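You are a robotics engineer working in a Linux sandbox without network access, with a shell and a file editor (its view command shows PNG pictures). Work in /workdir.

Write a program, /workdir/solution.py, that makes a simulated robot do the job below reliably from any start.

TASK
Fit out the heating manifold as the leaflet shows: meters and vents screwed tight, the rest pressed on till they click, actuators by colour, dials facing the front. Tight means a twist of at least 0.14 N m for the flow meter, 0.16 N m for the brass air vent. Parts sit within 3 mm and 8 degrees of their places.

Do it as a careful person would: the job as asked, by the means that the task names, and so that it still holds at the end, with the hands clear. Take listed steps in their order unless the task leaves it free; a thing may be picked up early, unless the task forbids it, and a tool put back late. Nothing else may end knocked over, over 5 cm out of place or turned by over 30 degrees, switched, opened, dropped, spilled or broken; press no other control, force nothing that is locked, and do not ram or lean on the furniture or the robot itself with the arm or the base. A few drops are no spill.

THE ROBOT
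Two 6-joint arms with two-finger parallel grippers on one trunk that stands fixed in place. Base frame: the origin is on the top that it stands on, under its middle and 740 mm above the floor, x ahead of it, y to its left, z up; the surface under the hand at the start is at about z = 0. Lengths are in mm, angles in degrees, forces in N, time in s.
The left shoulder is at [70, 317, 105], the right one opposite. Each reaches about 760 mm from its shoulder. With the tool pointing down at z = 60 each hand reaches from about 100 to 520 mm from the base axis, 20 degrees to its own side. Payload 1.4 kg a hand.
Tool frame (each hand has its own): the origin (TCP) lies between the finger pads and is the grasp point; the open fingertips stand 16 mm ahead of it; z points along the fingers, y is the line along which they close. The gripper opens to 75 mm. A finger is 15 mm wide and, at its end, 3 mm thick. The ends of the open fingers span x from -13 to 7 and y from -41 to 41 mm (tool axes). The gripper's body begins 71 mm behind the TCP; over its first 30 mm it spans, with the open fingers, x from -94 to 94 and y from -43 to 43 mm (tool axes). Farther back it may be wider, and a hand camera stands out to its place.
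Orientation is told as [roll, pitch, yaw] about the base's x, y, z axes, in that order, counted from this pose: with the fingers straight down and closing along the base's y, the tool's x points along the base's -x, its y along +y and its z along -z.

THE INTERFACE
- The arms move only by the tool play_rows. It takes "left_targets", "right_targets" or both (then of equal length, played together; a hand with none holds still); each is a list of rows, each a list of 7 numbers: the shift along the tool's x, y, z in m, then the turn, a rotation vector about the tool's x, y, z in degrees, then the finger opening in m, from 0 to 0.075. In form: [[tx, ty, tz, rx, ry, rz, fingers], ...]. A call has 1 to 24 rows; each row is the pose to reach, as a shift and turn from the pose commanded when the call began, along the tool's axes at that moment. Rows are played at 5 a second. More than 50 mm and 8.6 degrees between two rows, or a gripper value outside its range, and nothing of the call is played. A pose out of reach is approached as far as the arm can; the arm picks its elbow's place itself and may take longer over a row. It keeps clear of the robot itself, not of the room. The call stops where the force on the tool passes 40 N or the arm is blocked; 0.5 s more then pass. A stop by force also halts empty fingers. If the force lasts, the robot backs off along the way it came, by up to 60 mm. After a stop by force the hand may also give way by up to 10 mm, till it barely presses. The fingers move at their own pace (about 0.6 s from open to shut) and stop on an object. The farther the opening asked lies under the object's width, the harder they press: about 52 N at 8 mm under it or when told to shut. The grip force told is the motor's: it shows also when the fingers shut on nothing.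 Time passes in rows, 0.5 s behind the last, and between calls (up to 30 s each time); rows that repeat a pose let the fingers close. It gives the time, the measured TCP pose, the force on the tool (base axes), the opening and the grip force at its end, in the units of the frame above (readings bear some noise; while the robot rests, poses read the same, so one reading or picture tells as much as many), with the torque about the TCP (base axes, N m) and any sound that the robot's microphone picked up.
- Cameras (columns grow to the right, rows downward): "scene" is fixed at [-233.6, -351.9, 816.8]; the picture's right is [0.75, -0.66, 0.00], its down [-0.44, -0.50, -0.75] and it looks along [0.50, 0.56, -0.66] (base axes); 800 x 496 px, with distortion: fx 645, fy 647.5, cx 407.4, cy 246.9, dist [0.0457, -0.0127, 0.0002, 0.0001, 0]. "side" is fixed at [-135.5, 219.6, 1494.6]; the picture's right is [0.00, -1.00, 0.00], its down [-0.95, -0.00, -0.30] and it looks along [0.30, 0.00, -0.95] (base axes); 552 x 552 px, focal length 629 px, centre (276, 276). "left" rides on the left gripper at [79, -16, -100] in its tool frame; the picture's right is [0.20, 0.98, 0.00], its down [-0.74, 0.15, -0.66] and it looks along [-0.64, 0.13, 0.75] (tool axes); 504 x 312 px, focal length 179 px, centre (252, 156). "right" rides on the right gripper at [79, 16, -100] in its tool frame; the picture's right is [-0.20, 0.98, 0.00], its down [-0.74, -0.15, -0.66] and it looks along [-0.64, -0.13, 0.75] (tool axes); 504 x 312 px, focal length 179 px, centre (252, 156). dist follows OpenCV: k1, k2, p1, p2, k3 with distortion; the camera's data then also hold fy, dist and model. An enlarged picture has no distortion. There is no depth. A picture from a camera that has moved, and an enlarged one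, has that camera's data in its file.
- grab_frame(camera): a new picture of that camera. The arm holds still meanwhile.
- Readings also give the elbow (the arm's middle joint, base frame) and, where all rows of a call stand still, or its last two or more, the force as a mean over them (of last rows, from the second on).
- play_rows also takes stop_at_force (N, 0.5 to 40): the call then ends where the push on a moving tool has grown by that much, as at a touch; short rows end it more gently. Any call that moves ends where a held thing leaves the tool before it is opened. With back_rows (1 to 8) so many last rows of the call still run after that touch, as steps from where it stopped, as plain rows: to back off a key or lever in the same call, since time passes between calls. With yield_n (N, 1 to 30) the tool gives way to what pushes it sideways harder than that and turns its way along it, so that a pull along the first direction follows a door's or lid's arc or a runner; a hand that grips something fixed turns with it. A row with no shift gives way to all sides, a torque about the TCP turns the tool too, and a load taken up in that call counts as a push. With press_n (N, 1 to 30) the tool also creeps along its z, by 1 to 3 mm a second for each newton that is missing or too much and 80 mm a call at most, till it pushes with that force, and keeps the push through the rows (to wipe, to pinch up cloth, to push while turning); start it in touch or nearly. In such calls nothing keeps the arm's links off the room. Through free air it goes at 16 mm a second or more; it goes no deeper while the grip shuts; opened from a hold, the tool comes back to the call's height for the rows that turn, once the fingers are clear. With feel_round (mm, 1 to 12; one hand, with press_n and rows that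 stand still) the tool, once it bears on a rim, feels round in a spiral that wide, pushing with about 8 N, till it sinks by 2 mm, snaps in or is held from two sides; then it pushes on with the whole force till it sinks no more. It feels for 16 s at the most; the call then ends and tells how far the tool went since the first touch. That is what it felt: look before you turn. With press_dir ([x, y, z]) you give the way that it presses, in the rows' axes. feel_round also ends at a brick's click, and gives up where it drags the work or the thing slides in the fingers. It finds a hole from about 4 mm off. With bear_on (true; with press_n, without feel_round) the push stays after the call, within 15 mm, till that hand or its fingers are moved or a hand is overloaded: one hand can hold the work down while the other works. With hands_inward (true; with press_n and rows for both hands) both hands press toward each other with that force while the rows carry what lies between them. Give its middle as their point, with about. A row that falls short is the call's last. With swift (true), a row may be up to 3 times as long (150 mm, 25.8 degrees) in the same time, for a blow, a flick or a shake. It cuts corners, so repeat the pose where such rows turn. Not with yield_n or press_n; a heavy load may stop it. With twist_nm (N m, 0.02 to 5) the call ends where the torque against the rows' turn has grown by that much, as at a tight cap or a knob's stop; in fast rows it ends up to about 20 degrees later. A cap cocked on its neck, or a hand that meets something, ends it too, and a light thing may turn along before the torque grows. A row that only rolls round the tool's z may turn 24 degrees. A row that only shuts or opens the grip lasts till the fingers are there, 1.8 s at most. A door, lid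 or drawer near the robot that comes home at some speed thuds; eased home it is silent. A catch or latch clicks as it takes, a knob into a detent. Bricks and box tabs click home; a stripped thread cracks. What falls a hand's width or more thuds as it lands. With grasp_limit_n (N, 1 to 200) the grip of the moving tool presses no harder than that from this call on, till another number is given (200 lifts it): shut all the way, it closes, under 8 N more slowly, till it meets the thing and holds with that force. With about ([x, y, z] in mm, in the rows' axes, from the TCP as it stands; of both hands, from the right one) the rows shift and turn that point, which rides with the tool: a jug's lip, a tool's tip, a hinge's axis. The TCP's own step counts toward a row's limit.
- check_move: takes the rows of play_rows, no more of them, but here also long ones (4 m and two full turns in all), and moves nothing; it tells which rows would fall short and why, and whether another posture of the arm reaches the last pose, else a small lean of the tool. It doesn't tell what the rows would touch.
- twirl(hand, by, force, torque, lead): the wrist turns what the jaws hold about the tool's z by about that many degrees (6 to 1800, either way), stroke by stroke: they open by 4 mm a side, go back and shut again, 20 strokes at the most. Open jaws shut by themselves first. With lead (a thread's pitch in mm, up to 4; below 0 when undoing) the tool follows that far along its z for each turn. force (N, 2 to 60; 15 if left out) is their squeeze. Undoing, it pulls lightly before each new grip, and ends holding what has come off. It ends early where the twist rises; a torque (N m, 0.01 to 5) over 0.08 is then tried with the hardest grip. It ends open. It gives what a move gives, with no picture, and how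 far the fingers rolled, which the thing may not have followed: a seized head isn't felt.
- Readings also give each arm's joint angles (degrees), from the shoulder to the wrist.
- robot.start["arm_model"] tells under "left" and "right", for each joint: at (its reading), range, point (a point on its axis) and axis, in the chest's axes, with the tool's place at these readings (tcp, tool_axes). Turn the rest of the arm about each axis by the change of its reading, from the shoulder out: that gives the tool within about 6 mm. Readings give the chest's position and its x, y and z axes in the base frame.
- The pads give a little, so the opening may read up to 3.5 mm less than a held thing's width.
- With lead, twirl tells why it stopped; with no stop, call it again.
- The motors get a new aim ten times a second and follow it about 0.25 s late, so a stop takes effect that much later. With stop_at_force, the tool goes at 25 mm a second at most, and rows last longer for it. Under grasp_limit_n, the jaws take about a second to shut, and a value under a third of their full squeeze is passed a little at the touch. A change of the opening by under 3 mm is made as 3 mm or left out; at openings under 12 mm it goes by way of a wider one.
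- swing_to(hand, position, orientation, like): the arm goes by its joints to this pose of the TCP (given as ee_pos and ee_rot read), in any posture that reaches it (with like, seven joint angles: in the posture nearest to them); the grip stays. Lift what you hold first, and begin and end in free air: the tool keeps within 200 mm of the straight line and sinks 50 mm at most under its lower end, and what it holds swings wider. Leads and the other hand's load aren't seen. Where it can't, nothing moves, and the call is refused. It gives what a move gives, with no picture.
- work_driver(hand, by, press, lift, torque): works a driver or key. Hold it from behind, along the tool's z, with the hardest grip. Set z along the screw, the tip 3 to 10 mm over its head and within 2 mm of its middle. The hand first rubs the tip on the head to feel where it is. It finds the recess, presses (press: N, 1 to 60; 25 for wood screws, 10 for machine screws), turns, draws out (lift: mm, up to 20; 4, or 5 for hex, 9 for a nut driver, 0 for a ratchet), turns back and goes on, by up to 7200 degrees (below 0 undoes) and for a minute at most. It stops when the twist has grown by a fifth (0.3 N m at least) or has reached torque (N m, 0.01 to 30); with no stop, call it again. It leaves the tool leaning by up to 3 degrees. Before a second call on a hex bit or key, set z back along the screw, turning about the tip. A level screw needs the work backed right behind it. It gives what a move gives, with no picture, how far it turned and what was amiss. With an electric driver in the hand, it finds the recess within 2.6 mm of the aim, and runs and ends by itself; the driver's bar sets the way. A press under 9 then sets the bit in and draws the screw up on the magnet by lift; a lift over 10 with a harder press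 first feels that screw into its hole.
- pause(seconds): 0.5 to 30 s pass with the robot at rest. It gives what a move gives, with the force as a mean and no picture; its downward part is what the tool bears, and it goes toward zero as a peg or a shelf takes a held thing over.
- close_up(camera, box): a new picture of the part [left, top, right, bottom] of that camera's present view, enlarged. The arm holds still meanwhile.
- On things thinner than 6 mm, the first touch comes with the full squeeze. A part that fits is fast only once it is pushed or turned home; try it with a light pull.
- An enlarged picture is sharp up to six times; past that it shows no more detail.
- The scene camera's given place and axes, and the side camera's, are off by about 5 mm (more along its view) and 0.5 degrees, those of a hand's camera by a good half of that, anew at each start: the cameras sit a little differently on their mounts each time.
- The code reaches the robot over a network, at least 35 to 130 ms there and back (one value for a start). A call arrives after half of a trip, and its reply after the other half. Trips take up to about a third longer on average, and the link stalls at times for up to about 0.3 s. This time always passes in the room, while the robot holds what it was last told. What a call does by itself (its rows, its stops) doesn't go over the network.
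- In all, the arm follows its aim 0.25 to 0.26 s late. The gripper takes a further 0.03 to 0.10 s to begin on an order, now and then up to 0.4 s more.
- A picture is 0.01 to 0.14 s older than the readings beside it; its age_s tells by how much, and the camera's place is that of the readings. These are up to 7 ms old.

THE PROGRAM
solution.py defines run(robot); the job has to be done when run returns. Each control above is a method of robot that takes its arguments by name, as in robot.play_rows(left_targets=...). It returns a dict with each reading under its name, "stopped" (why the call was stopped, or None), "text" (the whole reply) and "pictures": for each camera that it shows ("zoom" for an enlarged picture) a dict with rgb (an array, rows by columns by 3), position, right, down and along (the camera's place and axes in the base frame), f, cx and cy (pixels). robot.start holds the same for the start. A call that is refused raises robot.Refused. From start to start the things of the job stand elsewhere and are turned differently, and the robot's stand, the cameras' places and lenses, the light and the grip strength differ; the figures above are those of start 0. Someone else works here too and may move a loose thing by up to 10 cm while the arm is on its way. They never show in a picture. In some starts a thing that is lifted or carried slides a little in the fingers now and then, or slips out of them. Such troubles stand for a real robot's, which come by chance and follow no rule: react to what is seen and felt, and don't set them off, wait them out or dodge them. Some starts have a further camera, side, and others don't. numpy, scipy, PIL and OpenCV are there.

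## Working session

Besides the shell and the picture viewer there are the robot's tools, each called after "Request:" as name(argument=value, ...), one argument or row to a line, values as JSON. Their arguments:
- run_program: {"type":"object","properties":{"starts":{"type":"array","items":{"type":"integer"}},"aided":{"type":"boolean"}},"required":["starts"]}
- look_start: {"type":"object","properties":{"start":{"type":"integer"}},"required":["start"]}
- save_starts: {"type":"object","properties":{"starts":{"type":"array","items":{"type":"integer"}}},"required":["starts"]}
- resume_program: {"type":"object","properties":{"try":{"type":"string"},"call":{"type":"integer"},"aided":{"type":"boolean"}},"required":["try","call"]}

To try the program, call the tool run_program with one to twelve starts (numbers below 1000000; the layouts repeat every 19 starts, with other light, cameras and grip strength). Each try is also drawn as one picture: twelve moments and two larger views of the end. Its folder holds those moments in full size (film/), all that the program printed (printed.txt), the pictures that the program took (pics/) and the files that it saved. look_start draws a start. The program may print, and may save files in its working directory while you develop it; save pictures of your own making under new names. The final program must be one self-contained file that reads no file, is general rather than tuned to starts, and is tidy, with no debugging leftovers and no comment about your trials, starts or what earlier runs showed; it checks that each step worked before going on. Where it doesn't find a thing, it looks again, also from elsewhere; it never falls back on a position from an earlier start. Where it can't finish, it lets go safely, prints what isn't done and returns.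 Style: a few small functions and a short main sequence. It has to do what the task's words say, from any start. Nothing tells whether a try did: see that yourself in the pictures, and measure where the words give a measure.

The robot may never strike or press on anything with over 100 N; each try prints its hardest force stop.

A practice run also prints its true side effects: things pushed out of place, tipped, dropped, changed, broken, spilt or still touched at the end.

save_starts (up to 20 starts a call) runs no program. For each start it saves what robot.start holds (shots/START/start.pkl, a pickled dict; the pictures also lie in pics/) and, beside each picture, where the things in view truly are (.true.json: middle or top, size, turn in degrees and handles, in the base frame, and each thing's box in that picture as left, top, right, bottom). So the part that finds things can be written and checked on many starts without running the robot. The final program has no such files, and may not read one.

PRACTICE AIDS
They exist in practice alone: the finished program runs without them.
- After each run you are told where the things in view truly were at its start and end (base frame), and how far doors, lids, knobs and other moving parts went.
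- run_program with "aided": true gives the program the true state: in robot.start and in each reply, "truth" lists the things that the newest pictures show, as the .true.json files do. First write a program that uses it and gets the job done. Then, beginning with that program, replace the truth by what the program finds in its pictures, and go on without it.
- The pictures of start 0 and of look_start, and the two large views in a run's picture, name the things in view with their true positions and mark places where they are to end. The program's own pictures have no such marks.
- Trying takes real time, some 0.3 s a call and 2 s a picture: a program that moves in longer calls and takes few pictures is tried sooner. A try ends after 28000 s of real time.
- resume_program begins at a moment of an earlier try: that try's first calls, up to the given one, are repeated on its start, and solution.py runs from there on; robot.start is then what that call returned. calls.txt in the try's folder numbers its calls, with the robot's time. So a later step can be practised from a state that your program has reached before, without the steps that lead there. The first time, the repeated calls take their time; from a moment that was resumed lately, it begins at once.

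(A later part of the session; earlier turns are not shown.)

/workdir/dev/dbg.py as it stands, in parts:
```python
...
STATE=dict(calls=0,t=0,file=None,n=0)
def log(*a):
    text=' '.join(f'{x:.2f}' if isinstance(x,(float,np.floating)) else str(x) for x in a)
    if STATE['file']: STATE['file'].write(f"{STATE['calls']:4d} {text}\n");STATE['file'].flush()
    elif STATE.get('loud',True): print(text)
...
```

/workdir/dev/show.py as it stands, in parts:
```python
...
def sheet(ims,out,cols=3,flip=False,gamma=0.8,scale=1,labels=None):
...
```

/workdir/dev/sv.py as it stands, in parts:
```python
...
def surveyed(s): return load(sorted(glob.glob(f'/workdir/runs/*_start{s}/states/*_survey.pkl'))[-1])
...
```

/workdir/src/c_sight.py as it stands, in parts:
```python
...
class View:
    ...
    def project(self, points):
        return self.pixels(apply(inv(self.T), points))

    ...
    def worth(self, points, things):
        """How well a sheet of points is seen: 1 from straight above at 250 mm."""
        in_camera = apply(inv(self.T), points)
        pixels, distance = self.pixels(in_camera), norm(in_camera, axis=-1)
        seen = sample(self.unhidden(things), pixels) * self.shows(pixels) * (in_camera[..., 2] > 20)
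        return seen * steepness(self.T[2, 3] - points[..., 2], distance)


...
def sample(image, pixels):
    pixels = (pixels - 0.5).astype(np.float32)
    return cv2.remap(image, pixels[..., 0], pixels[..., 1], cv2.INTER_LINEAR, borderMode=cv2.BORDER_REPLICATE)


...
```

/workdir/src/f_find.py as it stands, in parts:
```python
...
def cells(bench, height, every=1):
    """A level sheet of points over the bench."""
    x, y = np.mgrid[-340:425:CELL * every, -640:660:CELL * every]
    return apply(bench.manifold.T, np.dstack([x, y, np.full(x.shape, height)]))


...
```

```bash
cd /workdir && cat src/e_bench.py
```

```text
from d_arm import *
# ---------------------------------------------------------------- the bench

RNG = np.random.default_rng(0)
KIT = ([("meter", None)] * 4 + [("collar", None)] * 4 + [("vent", None)] * 2 + [("actuator", c) for c in ZONES]
       + [("handle", "red"), ("handle", "blue")] + [("dial", None)] * 2)
LANDMARKS = box((0, 90), (-160, -40, 80, 220), (50, 120))


class Part(Thing):
    """A part of the kit. Its pose is None while its place is unknown."""

    def __init__(self, kind, colour):
        super().__init__(part_solids(kind, colour))
        self.kind, self.colour, self.fitted, self.balls = kind, colour, False, filling(self.solids)
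        self.name = f"{colour} {kind}" if colour else kind


class Bench:
    """All that is known of the workplace."""

    def __init__(self, robot):
        self.robot, self.arms = robot, [Arm(robot, name) for name in ("left", "right")]
        self.manifold, self.parts = Thing(bar_solids(0) + bar_solids(1)), [Part(*entry) for entry in KIT]
        self.table = block((-200, 900), (-1200, 1200), (-60, -5))
        self.leaflet, self.rack = Thing(LEAFLET), Thing(RACK)
        self.walls, self.unexplored, self.views, self.false_places = [], [], [], []

    def visible(self, *but):
        return [t for t in (self.manifold, self.leaflet, self.rack, *self.parts) if t.T is not None and t not in but]

    def obstacles(self, arm, *but):
        return [self.table, *self.walls, *self.unexplored, *self.visible(*but),
                *(other.hull() for other in self.arms if other is not arm)]

    def overview(self):
        picture = self.robot.grab_frame(camera="scene")["pictures"]["scene"]
        return View(picture, camera_pose(picture))

    def travel(self, arm, goal):
        """Takes an arm to a posture through free air."""
        arm.local, arm.lead = np.eye(4), np.zeros(6)
        load = balls_at(arm.hold, arm.held.balls) if arm.held else np.zeros((0, 4))
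        things, start, rise = self.obstacles(arm, arm.held), arm.aim, np.array([0, -1, 0, 0, 0, 0])
        routes = [[start + a * rise, goal + b * rise] for a, b in sorted(product((0, 10, 22, 36), repeat=2), key=sum)]
        routes += [[start + a * rise, (start + goal + PARKED * 2 * w) / (2 + 2 * w) + RNG.normal(0, 15, 6), goal + b * rise]
                   for a, b, w in RNG.uniform(0, (30, 30, 1), (60, 3))]
        best, best_margin = None, -15
        for route in routes:
            route = np.clip(route, np.minimum(LOWEST + 3, np.minimum(start, goal)), np.maximum(HIGHEST - 3, goal))
            path = np.r_[[start], arm.spaced([start, *route, goal], 20, 6)]
            gaps = np.minimum(clearance(things, arm.balls(path, arm.opening, load), 30), arm.self_gaps(path, arm.opening) + 10)
            gone = np.r_[0, np.cumsum(norm(np.diff(arm.tool(path)[:, :3, 3], axis=0), axis=1))]
            margin = (gaps - np.minimum(np.minimum(gaps[0] + 0.15 * gone, gaps[-1] + 0.15 * (gone[-1] - gone)), 28)).min()
            if margin > best_margin:
                best, best_margin = route, margin
            if margin > -4:
                break
        if best is None:
            raise Setback("there is no free way")
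        arm.play([*np.repeat(best, 2, 0), goal, goal, goal])

    def park(self, arm):
        self.travel(arm, PARKED)

    def lookouts(self, arm):
        """Postures high above the bench from which the hand camera looks down on it."""
        q = RNG.uniform((-95, -45, 25, -20, 40, -108), (95, 60, 150, 83, 140, 108), (80000, 6))
        cameras = arm.camera(q)
        q = q[(cameras[:, 2, 2] < -0.2) & (cameras[:, 2, 3] > 200) & (cameras[:, 2, 3] < 400)][:8000]
        gaps = clearance(self.obstacles(arm), arm.balls(q, 75), 30)
        return q[(gaps >= 30) & (arm.self_gaps(q, 75) > 20)]


def in_sight(arm, postures, points):
    """How far the camera is from each point in each posture; endless where the point is out of the picture or behind the hand."""
    whole = arm.view(arm.lens)
    in_camera = apply(inv(arm.camera(postures)), points)
    pixels = whole.pixels(in_camera)
    u, v = np.moveaxis(pixels - whole.centre, -1, 0)
    free = whole.shows(pixels, 25) & (in_camera[..., 2] > 50) & (v < np.maximum(-40, 0.75 * abs(u) - 85))
    return np.where(free, norm(in_camera, axis=-1), np.inf)


def unlike(postures, q):
    return norm((postures - q) * (1, 1.5, 1, 1, 1, 0.5), axis=1)


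def find_manifold(bench):
    view, manifold, best = bench.overview(), bench.manifold, (-1, None)
    for middle in range(-375, 376, 150):
        manifold.T = shift(290, middle)
        x, y, yaw = grid(range(210, 380, 5), range(middle - 75, middle + 75, 5), range(-12, 13, 3))
        poses = shift(x, y) @ rz(yaw)
        scores = rate_poses(view, manifold, poses, 1.5, step=6)
        best = max(best, (scores.max(), poses[scores.argmax()]), key=lambda b: b[0])
    manifold.T = best[1]
    T, _ = refine([view], manifold, [6, 4, 3], [10, 10, 0.5, 0.05, 0.05, 3])
    manifold.T = shift(*T[:2, 3]) @ rz(heading(T[:3, 0]))
    bench.walls = [block(*sides, manifold.T) for sides in (
        ((430, 900), (-1500, 900), (0, 900)), ((-900, 900), (670, 1100), (0, 900)), ((0, 900), (-1500, -550), (-90, 55)))]
    bench.unexplored = [block((-900, 900), (-1500, 1500), (-500, 160)), block((200, 900), (-1500, 20), (-500, 270), manifold.T)]
    log("manifold", round(best[0], 2), round(_, 2), manifold.T[:2, 3])  # DBG
    return view


def sight_manifold(bench, view, doubt):
    """The camera's pose as the manifold in a view tells it, or None; the view's own may be `doubt` degrees off."""
    seen = Thing(bench.manifold.solids, bench.manifold.T)
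    angles = np.arange(-doubt, doubt + 0.1, 1)
    a, b, c = grid(angles, angles, angles[::3])
    poses = view.T @ rx(a) @ ry(b) @ rz(c) @ inv(view.T) @ seen.T
    seen.T = poses[rate_poses(view, seen, poses, 3, view.gripper).argmax()]
    T, support = refine([view], seen, [12, 10, 8, 6, 4, 3, 2], [30] * 3 + [6] * 3, view.gripper, step=4)
    log("  sight", round(support, 2), to_twist(inv(view.T) @ bench.manifold.T @ inv(T) @ view.T))  # DBG
    return bench.manifold.T @ inv(T) @ view.T if support > 0.45 else None


def fit_error(arm, postures, cameras, points):
    """Sets the arm's error so that its camera is at the poses found."""
    goal = apply(inv(cameras), points)

    def misfit(error):
        arm.error = error
        now = apply(inv(arm.camera(postures)), points)
        return np.r_[(unit(now) - unit(goal)).ravel() * 200, error / ERROR_SPREAD]

    arm.error = least_squares(misfit, arm.error, loss="soft_l1", x_scale=ERROR_SPREAD).x
    log("  fit", np.sqrt((misfit(arm.error)[:-18].reshape(len(postures), -1) ** 2).mean(1)).round(2))  # DBG


def calibrate(bench, arm, count=10):
    """Looks at the manifold from postures that differ widely, to learn how the arm differs from its readings."""
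    points, pool = apply(bench.manifold.T, LANDMARKS), bench.lookouts(arm)
    worth = np.minimum(250 / in_sight(arm, pool, points), 1).mean(1)
    pool, worth = pool[worth > 0.5 * worth.max()], worth[worth > 0.5 * worth.max()]
    looks, postures, cameras, novelty = [], [], [], np.full(len(pool), 300.0)
    while len(postures) < count and len(looks) < 2 * count:
        q = pool[(novelty * worth).argmax()]
        novelty = np.minimum(novelty, unlike(pool, q))
        bench.travel(arm, q)
        looks.append((arm.look(), arm.q))
        camera = sight_manifold(bench, looks[-1][0], 12 if len(postures) < 3 else 6)
        if camera is not None:
            postures.append(arm.q)
            cameras.append(camera)
            fit_error(arm, np.array(postures), np.array(cameras), points)
    bench.park(arm)
    for view, q in looks:
        view.T, view.gripper[0].T = arm.camera(q), arm.tool(q)
        bench.views.append(view)
    return len(postures) >= count // 2
```

```bash
cd /workdir && cat src/f_find.py
```

```text
from e_bench import *
# ---------------------------------------------------------------- finding the parts

CELL = 3
RESTS = dict(meter=[(np.eye(4), 18), (ry(92), 0)], vent=[(np.eye(4), 19), (ry(87), 0)],
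             collar=[(np.eye(4), 0), (ry(90), 0)], actuator=[(np.eye(4), 0), (ry(90), 0), (ry(180), 0)],
             handle=[(rx(90), 0), (np.eye(4), 0), (rx(180), 0)], dial=[(ry(-90), 0)])
MARKS = dict(meter=("glass", 60), vent=("brass", 40), collar=("red", 11), actuator=(None, 44), handle=(None, 12),
             dial=("mirror", 51))


def rests(part):
    """The poses in which a part can stand or lie (meters and vents stand in the rack), its middle over the origin."""
    return [shift(*-apply(turn, part.middle)[:2], floor - apply(turn, part.points)[:, 2].min()) @ turn
            for turn, floor in RESTS[part.kind]]


def all_round(part, T):
    """Whether a part looks the same however it is turned about the vertical."""
    return part.kind not in ("handle", "dial") and abs(T[2, 2]) > 0.9


def cells(bench, height, every=1):
    """A level sheet of points over the bench."""
    x, y = np.mgrid[-340:425:CELL * every, -640:660:CELL * every]
    return apply(bench.manifold.T, np.dstack([x, y, np.full(x.shape, height)]))


def screens(bench):
    return [thing for thing in (bench.manifold, bench.leaflet, *STAND) if thing.T is not None]


def top_view(bench, views, height):
    """How the tone of each cell differs from that of its surroundings, merged from the views."""
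    points, total, weight = cells(bench, height), 0, 0
    for view in views:
        worth = view.worth(points, screens(bench))
        total, weight = total + worth[..., None] * np.log(sample(view.smooth, view.project(points)) + 6), weight + worth
    seen = weight > 0.003
    merged = np.exp(total / np.maximum(weight, 1e-9)[..., None]) - 6
    merged[~seen] = np.median(merged[seen], axis=0)
    return (tone(merged) - tone(cv2.medianBlur(merged.clip(0, 255).astype(np.uint8), 41))) * seen[..., None]


def patches(change, paint):
    """How clearly each cell of a top view lies in a patch of this paint."""
    expected = TONES[paint] - TONES["table"]
    match = (norm(change, axis=-1) - norm(change - expected, axis=-1)) / norm(expected)
    return cv2.GaussianBlur(np.maximum(match, -0.3).astype(np.float32), (0, 0), 5 / CELL)


def peaks(points, match):
    top = (match == cv2.dilate(match, np.ones((13, 13)))) & (match > 0.05)
    return points[top][np.argsort(-match[top])]


def best_views(views, point, things, count):
    around = point + box((-28, 0, 28), (-28, 0, 28), (5,))[None]
    worth = np.array([view.worth(around, things)[0] for view in views])
    worth = np.minimum(worth.max(1), 0.6) * (worth > 0).mean(1) ** 5
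    return [views[k] for k in np.argsort(-worth)[:count] if worth[k] > 0.15 * worth.max()]


def colour_evidence(view, thing, others):
    """How much better a thing explains the colours in a view than the bare bench does, and the most that it could."""
    middle, across = thing.centre(), view.T[:3, :2].T
    points = middle + grid(*[np.linspace(-1.4, 1.4, 32) * thing.radius] * 2).T @ across
    points = points[view.shows(view.project(points))]
    first, _ = cast([thing, *others, *view.gripper], view.T[:3, 3], points)
    own = np.array([solid in thing.solids for solid in first], bool)
    if not own.any() or all(first):
        return 0.0, 1e-6
    tones = sample(view.tones(1), view.project(points)[None])[0]
    change = tones[own] - np.median(tones[~first.astype(bool)], axis=0)
    expected = np.array([TONES[solid.paint] for solid in first[own]]) - TONES["table"]
    area = (thing.radius * 2.8 / 31) ** 2
    return (norm(change, axis=1) - norm(change - expected, axis=1)).sum() * area, norm(expected, axis=1).sum() * area


def has_room(part, T, others):
    return clearance(others, balls_at(shift(z=10 * (T[2, 3] > 15 and T[2, 2] > 0.9)) @ T, part.balls)[None])[0] > -7


def fit_at(views, part, rest, place, others):
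    """The best pose of a part that rests with its mark near a place, and how well the views bear it out."""
    trial, tries = Thing(part.solids), []
    x, y = grid(*[range(-15, 16, 3)] * 2)
    for yaw in [0] if all_round(part, rest) else range(0, 360, 20):
        turned = rz(yaw) @ rest
        trial.T = shift(*(place - apply(turned, (0, 0, MARKS[part.kind][1])))[:2]) @ turned
        poses = shift(x, y) @ trial.T
        scores = sum(rate_poses(view, trial, poses, 2) for view in views[:3])
        if has_room(part, poses[scores.argmax()], others):
            tries.append((scores.max(), poses[scores.argmax()]))
    found = [(None, 0, 0, 0)]
    for _, trial.T in sorted(tries, key=lambda t: -t[0])[:3]:
        trial.T, _ = refine(views, trial, [5, 4, 3], [6, 6, 1, 0.2, 0.2, 12], others, step=3)
        found.append((trial.T, *judge(views, trial, others)))
    return max(found, key=lambda f: f[1] * f[3])


def judge(views, thing, others):
    """How well views bear a thing out: edges, likeness of the colours and the weight of that evidence."""
    x, y = grid(*[(-4, -2, 0, 2, 4)] * 2)
    poses, edges, colours = shift(x, y) @ thing.T, [], []
    for view in views:
        scores = rate_poses(view, thing, poses, 1.5, [*others, *view.gripper], 3)
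        edges.append(scores.max())
        colours.append(colour_evidence(view, Thing(thing.solids, poses[scores.argmax()]), others))
    gained, most = np.mean(colours, axis=0)
    return np.mean(edges), gained / most, gained


def sightings(bench, views, top, part, count):
    """Poses that a part may have, each with the weight of the evidence for it."""
    found, others = [], bench.visible()
    paint, mark = MARKS[part.kind]
    for rest in rests(part):
        height = 15 * round((apply(rest, (0, 0, mark))[2] + 4) / 15)
        places = peaks(cells(bench, height), patches(top(height), paint or part.colour))
        places = places[clearance(others, np.insert(places, 3, 0, axis=1)[:, None]) > 4]
        for place in places[:count]:
            near = best_views(views, place, screens(bench), 4)
            if near:
                T, edges, likeness, weight = fit_at(near, part, rest, place, others)
                log(f"    {part.name} {place.round()} {edges:.2f} {likeness:.2f} {weight:.0f}")  # DBG
                if edges > 0.3 and edges * likeness > (0.05 if part.kind == "vent" else 0.12):
                    found.append((edges * weight, part.name, T))
    return found


def locate(bench, views, wanted):
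    """Gives a place to each of the wanted parts that the views show."""
    top = cache(partial(top_view, bench, views))
    for _ in range(2):
        missing = [part for part in wanted if part.T is None]
        found = [entry for part in {part.name: part for part in missing}.values()
                 for entry in sightings(bench, views, top, part, 3 + sum(p.name == part.name for p in missing))]
        for _, name, T in sorted(found, key=lambda entry: -entry[0]):
            part = next((part for part in missing if part.name == name and part.T is None), None)
            doubted = part and any(norm(apply(T, part.middle) - place) < 20 for place in bench.false_places)
            if part and not doubted and has_room(part, T, bench.visible()):
                part.T = T
                log("  found", name, part.centre().round(), _)  # DBG


def find_leaflet(bench):
    leaflet, middle = bench.leaflet, bench.manifold.T @ shift(210, -330)
    leaflet.T = middle
    views = best_views(bench.views, middle[:3, 3], [bench.manifold], 5)
    x, y, yaw = grid(range(-60, 61, 5), range(-150, 151, 5), range(-14, 15, 2))
    poses = middle @ shift(x, y) @ rz(yaw)
    scores = sum(rate_poses(view, leaflet, poses, 3, [bench.manifold, *view.gripper], 8) for view in views)
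    leaflet.T = poses[scores.argmax()]
    log("leaflet", scores.max() / len(views), to_twist(inv(bench.manifold.T) @ leaflet.T))  # DBG


def find_rack(bench):
    """Finds the rack by the meters and vents that stand in it."""
    points, top = cells(bench, 60), top_view(bench, bench.views, 60)
    match = dict(meter=patches(top, "glass"), vent=patches(top, "brass"))
    anchors = peaks(points, match["meter"])[:12]
    k, x, y, yaw = grid(range(len(anchors)), (-4, 0, 4), (-4, 0, 4), range(-60, 61, 2))
    poses = shift(*anchors[k.astype(int), :2].T) @ shift(x, y) @ rz(yaw) @ shift(64)
    scores = 0
    for kind, holes in RACK_HOLES.items():
        at = apply(inv(bench.manifold.T) @ poses, np.insert(holes, 2, 0, axis=1))
        corner = apply(inv(bench.manifold.T), points[0, 0])
        scores = scores + sample(match[kind], (at - corner)[..., 1::-1] / CELL + 0.5).clip(-0.1, 0.4).sum(1)
    stock = {part: shift(*hole) @ rests(part)[0] for kind, holes in RACK_HOLES.items()
             for part, hole in zip((part for part in bench.parts if part.kind == kind), holes)}
    full = Thing(RACK + [Solid(s.paint, apply(T, s.points)) for part, T in stock.items() for s in part.solids],
                 poses[scores.argmax()])
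    views = best_views(bench.views, full.centre(), screens(bench), 5)
    bench.rack.T, _ = refine(views, full, [8, 6, 5, 4, 3], [6, 6, 0.5, 0.1, 0.1, 5], [bench.manifold], step=3)
    log("rack", scores.max(), _, to_twist(inv(bench.manifold.T) @ bench.rack.T))  # DBG
    for part, T in stock.items():
        part.T = bench.rack.T @ T


def tour(bench, points, views, most):
    """Adds pictures to the views till a sheet of points has been seen well."""
    seen = sum((view.worth(points, screens(bench)) for view in views), np.zeros(points.shape[:2]))
    for arm in sorted(bench.arms, key=lambda arm: norm(points.mean((0, 1)) - arm.foot[:3, 3])):
        pool, flat = bench.lookouts(arm), points.reshape(-1, 3)
        gains = steepness(arm.camera(pool)[:, 2, 3:] - flat[:, 2], in_sight(arm, pool, flat))
        gains *= (norm(flat - arm.foot[:3, 3], axis=1) < 700) & (flat[:, 0] > 0)
        novelty = np.ones(len(pool))
        for _ in range(most):
            need = np.exp(-seen.ravel() / 0.25)
            worth = (need * (1 - np.exp(-gains / 0.25))).mean(1) * novelty
            if worth.max() < 0.012:
                break
            bench.travel(arm, pool[worth.argmax()])
            views.append(arm.look())
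            novelty = np.minimum(novelty, unlike(pool, arm.aim) / 60)
            seen += views[-1].worth(points, screens(bench))
        bench.park(arm)


def read_labels(bench):
    """The colours of the rear bar's labels, from left to right."""
    spots = apply(bench.manifold.T @ BARS[1], np.array([box((-19.2,), (y - 17, y, y + 17), (57, 73)) for y in PORTS])[:, :, None])
    changes = np.zeros((4, 3))
    for view in bench.views:
        flat = spots.reshape(-1, 3)
        _, depth = cast([bench.manifold, *view.gripper], view.T[:3, 3], flat)
        clear = (depth > norm(flat - view.T[:3, 3], axis=1) - 1) & view.shows(view.project(flat))
        if clear.all() and view.T[0, 3] < flat[0, 0] - 60:
            tones = np.median(sample(view.tones(1), view.project(flat).reshape(4, -1, 2)), axis=1)
            changes += tones - tones.mean(0)
    return max(permutations(ZONES), key=lambda order: (changes * [TONES[colour] for colour in order]).sum())


def survey(bench):
    """Learns where everything is."""
    for _ in range(3):
        find_manifold(bench)
        bench.views = []
        for arm in bench.arms:
            bench.park(arm)
        if all(calibrate(bench, arm) for arm in bench.arms):
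            break
    else:
        raise Setback("the manifold was not found")
    tour(bench, cells(bench, 10, 12), bench.views, 8)
    find_leaflet(bench)
    find_rack(bench)
    locate(bench, bench.views, bench.parts)
    bench.zones = read_labels(bench)
    bench.manifold = Thing(bench.manifold.solids + label_solids(bench.zones), bench.manifold.T)
    bench.unexplored = []
```

```bash
cd /workdir && cat dev/dbg.py dev/x1.py dev/sv.py dev/show.py dev/xp.py; cat solution.py; ls runs | tail -25; cat tmp/f5.py
```

```text
"""development logging; the final build has none of it"""
import sys,pickle,time,os
import numpy as np,cv2
np.set_printoptions(precision=1,suppress=True,linewidth=220)
STATE=dict(calls=0,t=0,file=None,n=0)
def log(*a):
    text=' '.join(f'{x:.2f}' if isinstance(x,(float,np.floating)) else str(x) for x in a)
    if STATE['file']: STATE['file'].write(f"{STATE['calls']:4d} {text}\n");STATE['file'].flush()
    elif STATE.get('loud',True): print(text)
def snap(name,view,things,others=()):
    if not STATE['file']: return
    from c_sight import outline,apply
    im=view.rgb.copy()
    for t in things:
        P,N,E=outline(t,view.T[:3,3],2,[o for o in [*things,*others,*view.gripper] if o is not t])
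        for u in view.project(apply(t.T,P)):
            if abs(u).max()<2000: cv2.circle(im,tuple(((u-0.5)*16).astype(int).tolist()),12,(0,255,255),-1,cv2.LINE_AA,4)
    os.makedirs('snaps',exist_ok=True);cv2.imwrite(f"snaps/{STATE['calls']:04d}_{name.replace(' ','_')}.jpg",im[::-1,::-1,::-1])
def keep(name,bench,views=False):
    if not STATE['file']: return
    import copy
    b=copy.copy(bench);b.robot=None;b.arms=[copy.copy(a) for a in bench.arms]
    for a in b.arms: a.robot=None;a.reply={k:v for k,v in a.reply.items() if k!='pictures'}
    b.views=[copy.copy(v) for v in bench.views] if views else []
    for v in b.views: v.smooth=None;v.toned={}
    os.makedirs('states',exist_ok=True);pickle.dump(b,open(f"states/{STATE['calls']:04d}_{name.replace(' ','_')}.pkl",'wb'))
class Spy:
    def __init__(s,r,calls=0):
        s.r=r;s.start=r.start;s.Refused=r.Refused;STATE['file']=open('log.txt','w');STATE['calls']=calls
    def __getattr__(s,n):
        f=getattr(s.r,n)
        def g(**k):
            try: r=f(**k)
            except s.Refused as e:
                log('!! refused',n,str(e)[:200]);raise
            STATE['calls']+=1
            said=[l for l in r['text'].split('\n') if 'heard' in l or 'stopped' in l or 'out of reach' in l]
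            if said: log('  !',n,' | '.join(said)[:260])
            if r.get('truth'): STATE['truth']=r['truth']
            return r
        return g
import sys,pickle,time
sys.path[:0]=['/workdir/src','/workdir/dev']
from f_find import *
from dbg import Spy
def run(robot):
    t0=time.process_time()
    b=Bench(Spy(robot));survey(b);keep('survey',b,True)
    print([p.name for p in b.parts if p.T is None],b.zones==ZONES,len(b.views),'cpu',round(time.process_time()-t0))
import sys,pickle,glob,json,time
sys.path[:0]=['/workdir/src','/workdir/dev']
from f_find import *
from show import sheet
import dbg
def load(f):
    b=pickle.load(open(f,'rb'))
    for v in b.views: v.smooth=cv2.GaussianBlur(v.rgb.astype(np.float32),(0,0),0.8)
    return b
def surveyed(s): return load(sorted(glob.glob(f'/workdir/runs/*_start{s}/states/*_survey.pkl'))[-1])
def topimg(b,h=14,views=None,k=2):
    P=cells(b,h);tot=0;W=1e-9
    for v in views or b.views:
        w=v.worth(P,[b.manifold]);tot=tot+w[...,None]*np.log(sample(v.smooth,v.project(P))+6);W=W+w
    im=np.clip(np.exp(tot/W[...,None])*1.3,0,255).astype(np.uint8)
    im[(W>0.003)!=cv2.erode((W>0.003)*1.0,np.ones((3,3)))]=(0,0,255);im[(W>0.1)!=cv2.erode((W>0.1)*1.0,np.ones((3,3)))]=(0,255,0)
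    im=cv2.resize(im,None,fx=k,fy=k)
    for t in b.visible(b.manifold):
        for s in t.solids:
            u=(apply(inv(b.manifold.T)@t.T,s.points)-(-340,-640,0))[:,1::-1]/CELL*k+k/2
            cv2.polylines(im,[cv2.convexHull(u.astype(np.int32))],True,(0,255,255) if s.paint in('white','wood','mirror') else (255,255,255))
    return im[::-1,::-1]
import numpy as np,cv2
def sheet(ims,out,cols=3,flip=False,gamma=0.8,scale=1,labels=None):
    H=max(i.shape[0] for i in ims);W=max(i.shape[1] for i in ims)
    M=np.zeros((H*((len(ims)+cols-1)//cols),W*min(cols,len(ims)),3),np.uint8)
    for k,i in enumerate(ims):
        if i.ndim==2: i=np.dstack([i]*3)
        i=(255*(np.clip(i,0,255)/255)**gamma).astype(np.uint8)
        if flip: i=i[::-1,::-1]
        i=np.ascontiguousarray(i)
        cv2.putText(i,str(labels[k] if labels else k),(3,14),0,0.5,(255,255,0))
        M[(k//cols)*H:(k//cols)*H+i.shape[0],(k%cols)*W:(k%cols)*W+i.shape[1]]=i
    if scale!=1: M=cv2.resize(M,None,fx=scale,fy=scale,interpolation=cv2.INTER_AREA if scale<1 else cv2.INTER_CUBIC)
    cv2.imwrite(out,M[...,::-1])
"""experiment helpers on start 0"""
import sys,pickle
sys.path[:0]=['/workdir/src','/workdir/dev']
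from d_arm import *
from show import sheet
np.set_printoptions(precision=1,suppress=True,linewidth=200)
def tool(p,azim=0,lean=0,roll=0): return shift(*p)@rz(azim)@ry(-lean)@rz(roll)@DOWN
def arms0(robot):
    err=pickle.load(open('/workdir/tmp/err0.pkl','rb'));out={}
    st=robot.start
    if 'left' not in st.get('pictures',{}):
        st['pictures']={h:robot.grab_frame(camera=h)['pictures'][h] for h in('left','right')}
    for h in('left','right'):
        a=out[h]=Arm(robot,h);a.error=err[h];a.rest()
    return out
M0=shift(284.64,234.73)
MAN=bar_solids(0)+bar_solids(1)+label_solids(ZONES)
def draw(view,things,others=(),step=1.5):
    im=view.rgb.copy()
    for t in things:
        P,N,E=outline(t,view.T[:3,3],step,[o for o in list(things)+list(others) if o is not t])
        for u in view.project(apply(t.T,P)):
            if abs(u).max()<2000: cv2.circle(im,tuple(((u-0.5)*16).astype(int).tolist()),12,(0,255,255),-1,cv2.LINE_AA,4)
    return im
def go(a,T):
    q=a.joints(T);assert reserve(q)>0,q
    return a.swing(q)
def said(a):
    return ' | '.join(l for l in a.reply['text'].split('\n') if l and not l.startswith(('left_','right_','chest','time')) and 'joints allow' not in l)+f" t={a.reply['time']} F={a.reply[a.name+'_ft_force']} tq={a.reply[a.name+'_wrist_torque']} w={a.width} g={a.reply[a.name+'_grasp_force']}"
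REC=[]
def rec(name,a,views,**kw):
    REC.append(dict(name=name,h=a.name,tool=a.tool(),w=a.width,views=[(dict(rgb=v.rgb,f=v.f,cx=v.centre[0],cy=v.centre[1]),v.T) for v in views],**kw));pickle.dump(REC,open('rec.pkl','wb'))
def corners(t): return apply(t.T,np.vstack([s.points for s in t.solids]))
def see(a,t,reaches,spread,others=(),name='see'):
    v=a.zoom(corners(t));T0=t.T
    t.T,_,sup=refine([v],t,reaches,spread,[a.gripper(),*others],1)
    print(name,to_twist(inv(T0)@t.T),round(sup,2));rec(name,a,[v],T=t.T,T0=T0);IMS.append(draw(v,[t],[a.gripper(),*others]))
IMS=[]
def dump(): sheet(IMS,'my.png',4,True,scale=0.9)
def pick(a,t,T,opening,others=(),up=45,force=200):
    go(a,shift(z=up)@T);T0=t.T
    see(a,t,[4,3,2,1,0.7],[4,4,3,.3,.3,5],others,'before')
    T=t.T@inv(T0)@T
    a.line(shift(z=15)@T,opening=opening);a.settle(shift(z=15)@T,1.5);a.line(T,8);a.settle(T,1.5)
    a.grip(0,force);G=inv(a.tool())@t.T;print('grip',said(a),to_twist(G))
    a.line(shift(z=up)@T,10);t.T=a.tool()@G
    see(a,t,[3,2,1,0.7],[2,2,2,3,3,3],others,'held')
    return inv(a.tool())@t.T
def hover(a,t,G,man,slot,T,others=(),gap=10,up=50):
    """T: tool pose with the part at slot"""
    spin=inv(man.T@slot)@T@G;spin=rz(heading(spin[:3,0]))
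    go(a,shift(z=up)@T);a.line(shift(z=gap)@T)
    t.T=a.tool()@G
    vs=[a.zoom(apply(man.T@slot,box((-50,50),(-70,70),(-20,20))),0),a.look()];T0=man.T
    man.T,_,sup=refine(vs,man,[5,3,2,1,0.7],[4,4,4,.4,.4,.4],[a.gripper(),t,*others],2);print('man',to_twist(inv(T0)@man.T),round(sup,2),apply(man.T,slot[:3,3])-apply(T0,slot[:3,3]))
    rec('man',a,vs,T=man.T);IMS.append(draw(vs[0],[man],[a.gripper(),t],2))
    see(a,t,[2,1,0.7],[1,1,1,2,2,2],[man,*others],'hover');G=inv(a.tool())@t.T
    T=man.T@slot@spin@inv(G)
    a.settle(shift(z=4)@T,0.7,G[:3,3]);print('settled',to_twist(inv(man.T@slot@spin)@a.tool()@G),a.reply['time'])
    return T,G

def about(A,deg): return A@rz(deg)@inv(A)
def down(a): return (-a.tool(a.aim)[2,:3]).tolist()
def arc(a,A,T,d0,d1,step=7,**kw):
    n=int(np.ceil(abs(d1-d0)/step))
    return a.play([a.joints(about(A,d)@T) for d in np.linspace(d0,d1,n+1)[1:]],**kw)
def truth(a,name,near):
    r=a.robot.grab_frame(camera=a.name);L=[t for t in r.get('truth',[]) if name in t['name']]
    if not L: return None
    t=min(L,key=lambda t:norm(np.array(t['centre'])-near));return t['centre'],t['yaw'],t['tilt']
def viewq(b,p,cond=lambda T,C:True,dist=(120,220),n=30000):
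    rng=np.random.default_rng(0)
    for k in range(n):
        q=rng.uniform(LOWEST+5,HIGHEST-5);q[0]=rng.uniform(-90,90);T=b.tool(q)
        if T[2,3]<170 or T[2,2]>-0.2: continue
        C=b.camera(q);x=apply(inv(C),p)
        if C[2,3]>160 and dist[0]<x[2]<dist[1] and abs(x[0]/x[2])<0.8 and -0.75<x[1]/x[2]<-0.25 and cond(T,C): return q
def scene(robot,p,size=130):
    pic=pickle.load(open('/workdir/shots/0/start.pkl','rb'))['pictures']['scene'];v=View(pic,camera_pose(pic));u,w=v.project(p)
    im=robot.close_up(camera='scene',box=[int(u-size/2),int(w-size*.31),int(u+size/2),int(w+size*.31)])['pictures']['zoom']['rgb']
    IMS.append(cv2.resize(im,(504,312),interpolation=cv2.INTER_AREA)[::-1,::-1])
def descend(a,T,lead,up=12,mm=3,**kw):
    """from up above T straight down to T, joints led by lead"""
    top=shift(z=up)@T
    a.play([a.joints(p)+lead for p in between(a.tool(a.aim-lead),top,6)]+[a.joints(top)+lead])
    return a.play([a.joints(p)+lead for p in between(top,T,mm)],**kw)
def aim(a,T,point,lead=np.zeros(6),within=0.5):
    for k in range(4):
        descend(a,T,lead);miss=apply(T,point)-apply(a.tool(),point);print(' miss',miss)
        if norm(miss[:2])<within and abs(miss[2])<1.5: break
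        lead=lead+(a.joints(T)-a.q)*(1 if k==0 else 0.7)
    return lead
def pick2(a,t,T,opening,others=(),up=45,force=200):
    go(a,shift(z=up+40)@T);a.line(shift(z=up)@T,opening=opening);T0=t.T
    see(a,t,[4,3,2,1,0.7],[4,4,3,.3,.3,5],others,'before')
    T=t.T@inv(T0)@T
    lead=aim(a,shift(z=20)@T,(0,0,0),within=1)
    a.play([a.joints(p)+lead for p in between(shift(z=20)@T,T,4)]);print('at',to_twist(inv(T)@a.tool()))
    a.grip(0,force);G=inv(a.tool())@t.T;print('grip',said(a),to_twist(G))
    a.line(shift(z=up)@T,10);t.T=a.tool()@G
    see(a,t,[3,2,1,0.7],[2,2,2,3,3,3],others,'held')
    return inv(a.tool())@t.T
def hover2(a,t,G,man,slot,T,others=(),gap=5,up=50,off=(0,0,0)):
    """slot: part's pose at the rim; T: tool pose for it"""
    spin=inv(man.T@slot)@T@G;spin=rz(heading(spin[:3,0]))
    go(a,shift(z=up)@T);descend(a,shift(z=gap+5)@T,0)
    t.T=a.tool()@G;lead=a.aim-a.q
    vs=[a.zoom(apply(man.T@slot,box((-50,50),(-70,70),(-20,20))),0),a.look()];T0=man.T
    man.T,_,sup=refine(vs,man,[5,3,2,1,0.7],[4,4,4,.4,.4,.4],[a.gripper(),t,*others],2);print('man',to_twist(inv(T0)@man.T),round(sup,2),apply(man.T,slot[:3,3])-apply(T0,slot[:3,3]))
    rec('man',a,vs,T=man.T);IMS.append(draw(vs[0],[man],[a.gripper(),t],2))
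    see(a,t,[2,1,0.7],[1,1,1,2,2,2],[man,*others],'hover');G=inv(a.tool())@t.T
    T=shift(*off)@man.T@slot@spin@inv(G)
    lead=aim(a,shift(z=gap)@T,G[:3,3],lead)
    return T,G,lead
def through(a,T,lead,z0,z1,mm=3,**kw):
    return a.play([a.joints(p)+lead for p in between(shift(z=z0)@T,shift(z=z1)@T,mm)],**kw)

TABLE=Thing([Solid('table',box((-100,800),(-1200,1200),(-50,0)))],np.eye(4))
def offline():
    class R: start=pickle.load(open('/workdir/shots/0/start.pkl','rb'))
    E=pickle.load(open('/workdir/tmp/err0.pkl','rb'));A={h:Arm(R,h) for h in E}
    for h in E:A[h].error=E[h]
    return A
def chk(a,T,opening,things,ups=(0,20,50)):
    q=a.joints(shift(z=np.array(ups,float))@T)
    return round(reserve(q).min()),(round(clearance([TABLE,*things],a.balls(q,opening)).min(),1) if reserve(q).min()>-99 else None)
lie=lambda x,y,yaw:shift(x,y,7.3)@rz(yaw)@ry(90)@rz(180)@shift(z=-51)
def find(a,d,x0,y0,w0):
    d.T=lie(x0,y0,w0);v=a.look()
    P=np.array([lie(x0+x,y0+y,w0+w) for x in range(-12,13,2) for y in range(-12,13,2) for w in range(-20,21,4)])
    d.T=P[rate_poses(v,d,P,2).argmax()]
    see(a,d,[4,3,2,1,0.7],[2,4,4,5,.3,.3],name='dial')
import sys;sys.path[:0]=['/workdir/dev']
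from x1 import run
027_start0
028_start0
029_start0
030_start0
031_start0
032_start0
033_start0
033_start5
033_start9
034_start1
034_start10
034_start2
034_start3
034_start4
034_start6
034_start7
034_start8
035_start11
035_start12
035_start13
035_start14
035_start15
035_start16
035_start17
035_start18
import sys;sys.path[:0]=['dev','tmp']
from sv import *
from sc import truths
from multiprocessing import Pool
dbg.STATE['loud']=False
def one(s):
    b=surveyed(s);old=b.parts;b.parts=[Part(*e) for e in KIT];b.manifold=Thing(bar_solids(0)+bar_solids(1),b.manifold.T)
    for p,o in zip(b.parts,old):
        if p.kind in('meter','vent'): p.T=o.T
    t0=time.time();locate(b,b.views,b.parts);msg=[f'{p.name} missing' for p in b.parts if p.T is None]
    T=truths(s%19);same=lambda p,t:p.kind in t['name'] and (p.colour or '') in t['name']
    A=np.array([p.centre() for p in b.parts if p.T is not None and p.kind in('meter','vent','collar','actuator')]);pairs=[]
    for p in b.parts:
        c=[t for t in T if p.T is not None and same(p,t)]
        if c:
            t=min(c,key=lambda t:norm(t['centre']-p.centre()))
            if norm(t['centre']-p.centre())<45: pairs.append((p,t))
            elif len(c)==sum(q.name==p.name for q in b.parts): msg.append(f'{p.name} false')
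    X=np.array([p.centre()[:2] for p,t in pairs]);Y=np.array([t['centre'][:2] for p,t in pairs]);m=cv2.estimateAffinePartial2D(X,Y,method=cv2.LMEDS)[0];E=norm(X@m[:,:2].T+m[:,2]-Y,axis=1)
    for (p,t),e in zip(pairs,E):
        if e>6: msg.append(f'{p.name} off {e:.0f}')
        if (t['tilt']>45)!=(abs(p.T[2,2])<0.7): msg.append(f'{p.name} rest')
        elif t['tilt']>45: msg.append(f"{p.kind[0]}{(heading(p.T[:3,2])-t['yaw']+180)%360-180:.0f}")
    pickle.dump(b.parts,open(f'tmp/parts{s}.pkl','wb'))
    return s,round(time.time()-t0),msg,topimg(b,k=1.3)
if __name__=='__main__':
    L=[int(a) for a in sys.argv[1:]] or [1,2,3,4,7,8,10,11,12,13,14,15,16,17,18]
    R=Pool(2).map(one,L,1)
    for r in R: print(*r[:3])
    sheet([r[3] for r in R],'tmp/a.png',3,labels=L)
```

View /workdir/start0/pics/000_scene.png

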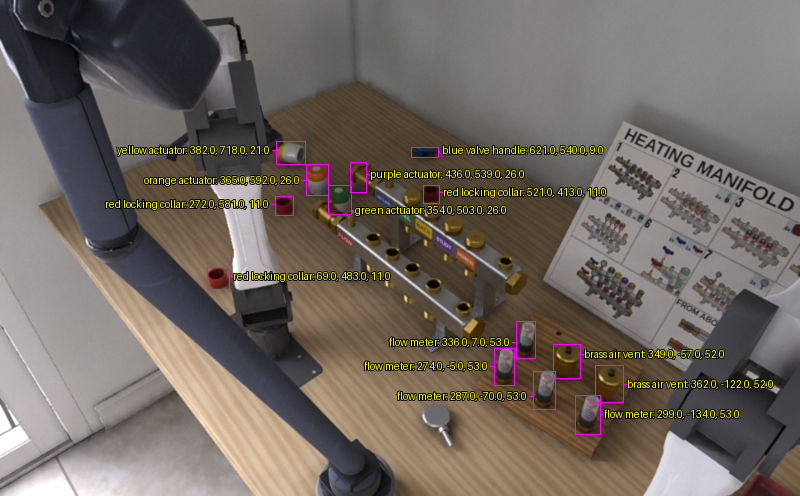

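```bash
cd /workdir && cat tmp/sc.py | head -20; cat > tmp/g1.py <<'E'
import sys;sys.path[:0]=['dev','tmp']
from sv import *
dbg.STATE['loud']=False
ims=[];lab=[]
for s in (7,12,18,8,4,13,16,17):
    b=surveyed(s);P=cells(b,14);tot=0;W=1e-9
    for v in b.views:
        w=v.worth(P,[b.manifold]);tot=tot+w[...,None]*np.log(sample(v.smooth,v.project(P))+6);W=W+w
    im=np.clip(np.exp(tot/W[...,None])*1.3,0,255).astype(np.uint8)
    ims.append(cv2.resize(im,None,fx=1.5,fy=1.5)[::-1,::-1]);lab.append(s)
    print(s,b.manifold.T[:2,3],len(b.views))
sheet(ims,'tmp/a.png',2,labels=lab)
E
OMP_NUM_THREADS=1 python tmp/g1.py
```

```text
import sys,json,glob;sys.path.insert(0,'/workdir/dev')
from xp import *
def sceneview(s):
    p=pickle.load(open(f'shots/{s}/start.pkl','rb'))['pictures']['scene']
    if 'dist' in p:
        K=np.array([[p['f'],0,p['cx']],[0,p.get('fy',p['f']),p['cy']],[0,0,1]]);K2=K.copy();K2[1,1]=p['f']
        p=dict(p,rgb=cv2.undistort(p['rgb'],K,np.array(p['dist']),None,K2))
    return View(p,camera_pose(p))
def truths(s):
    th={}
    for f in glob.glob(f'shots/{s}/pics/*.true.json'):
        for t in json.load(open(f))['things']: th[(t['name'],tuple(t['centre']))]=t
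    return list(th.values())
if __name__=='__main__':
  out={};ims=[]
  for s in range(19):
    v=sceneview(s);best=[]
    for y0 in range(-300,301,150):
        man=Thing(MAN,shift(290,y0));x,y,w=grid(range(240,345,5),range(y0-75,y0+75,5),range(-12,13,3));P=shift(x,y)@rz(w)
        sc=rate_poses(v,man,P,1.5,step=6);best.append((sc.max(),P[sc.argmax()]))
7 [ 280.3 -265.1] 36
12 [ 287.2 -270.7] 35
18 [299.   45.2] 36
8 [285.4 230.2] 36
4 [304.2 -32.9] 36
13 [279.1 230.3] 36
16 [ 281.2 -267.1] 36
17 [281.9 239.4] 36
```

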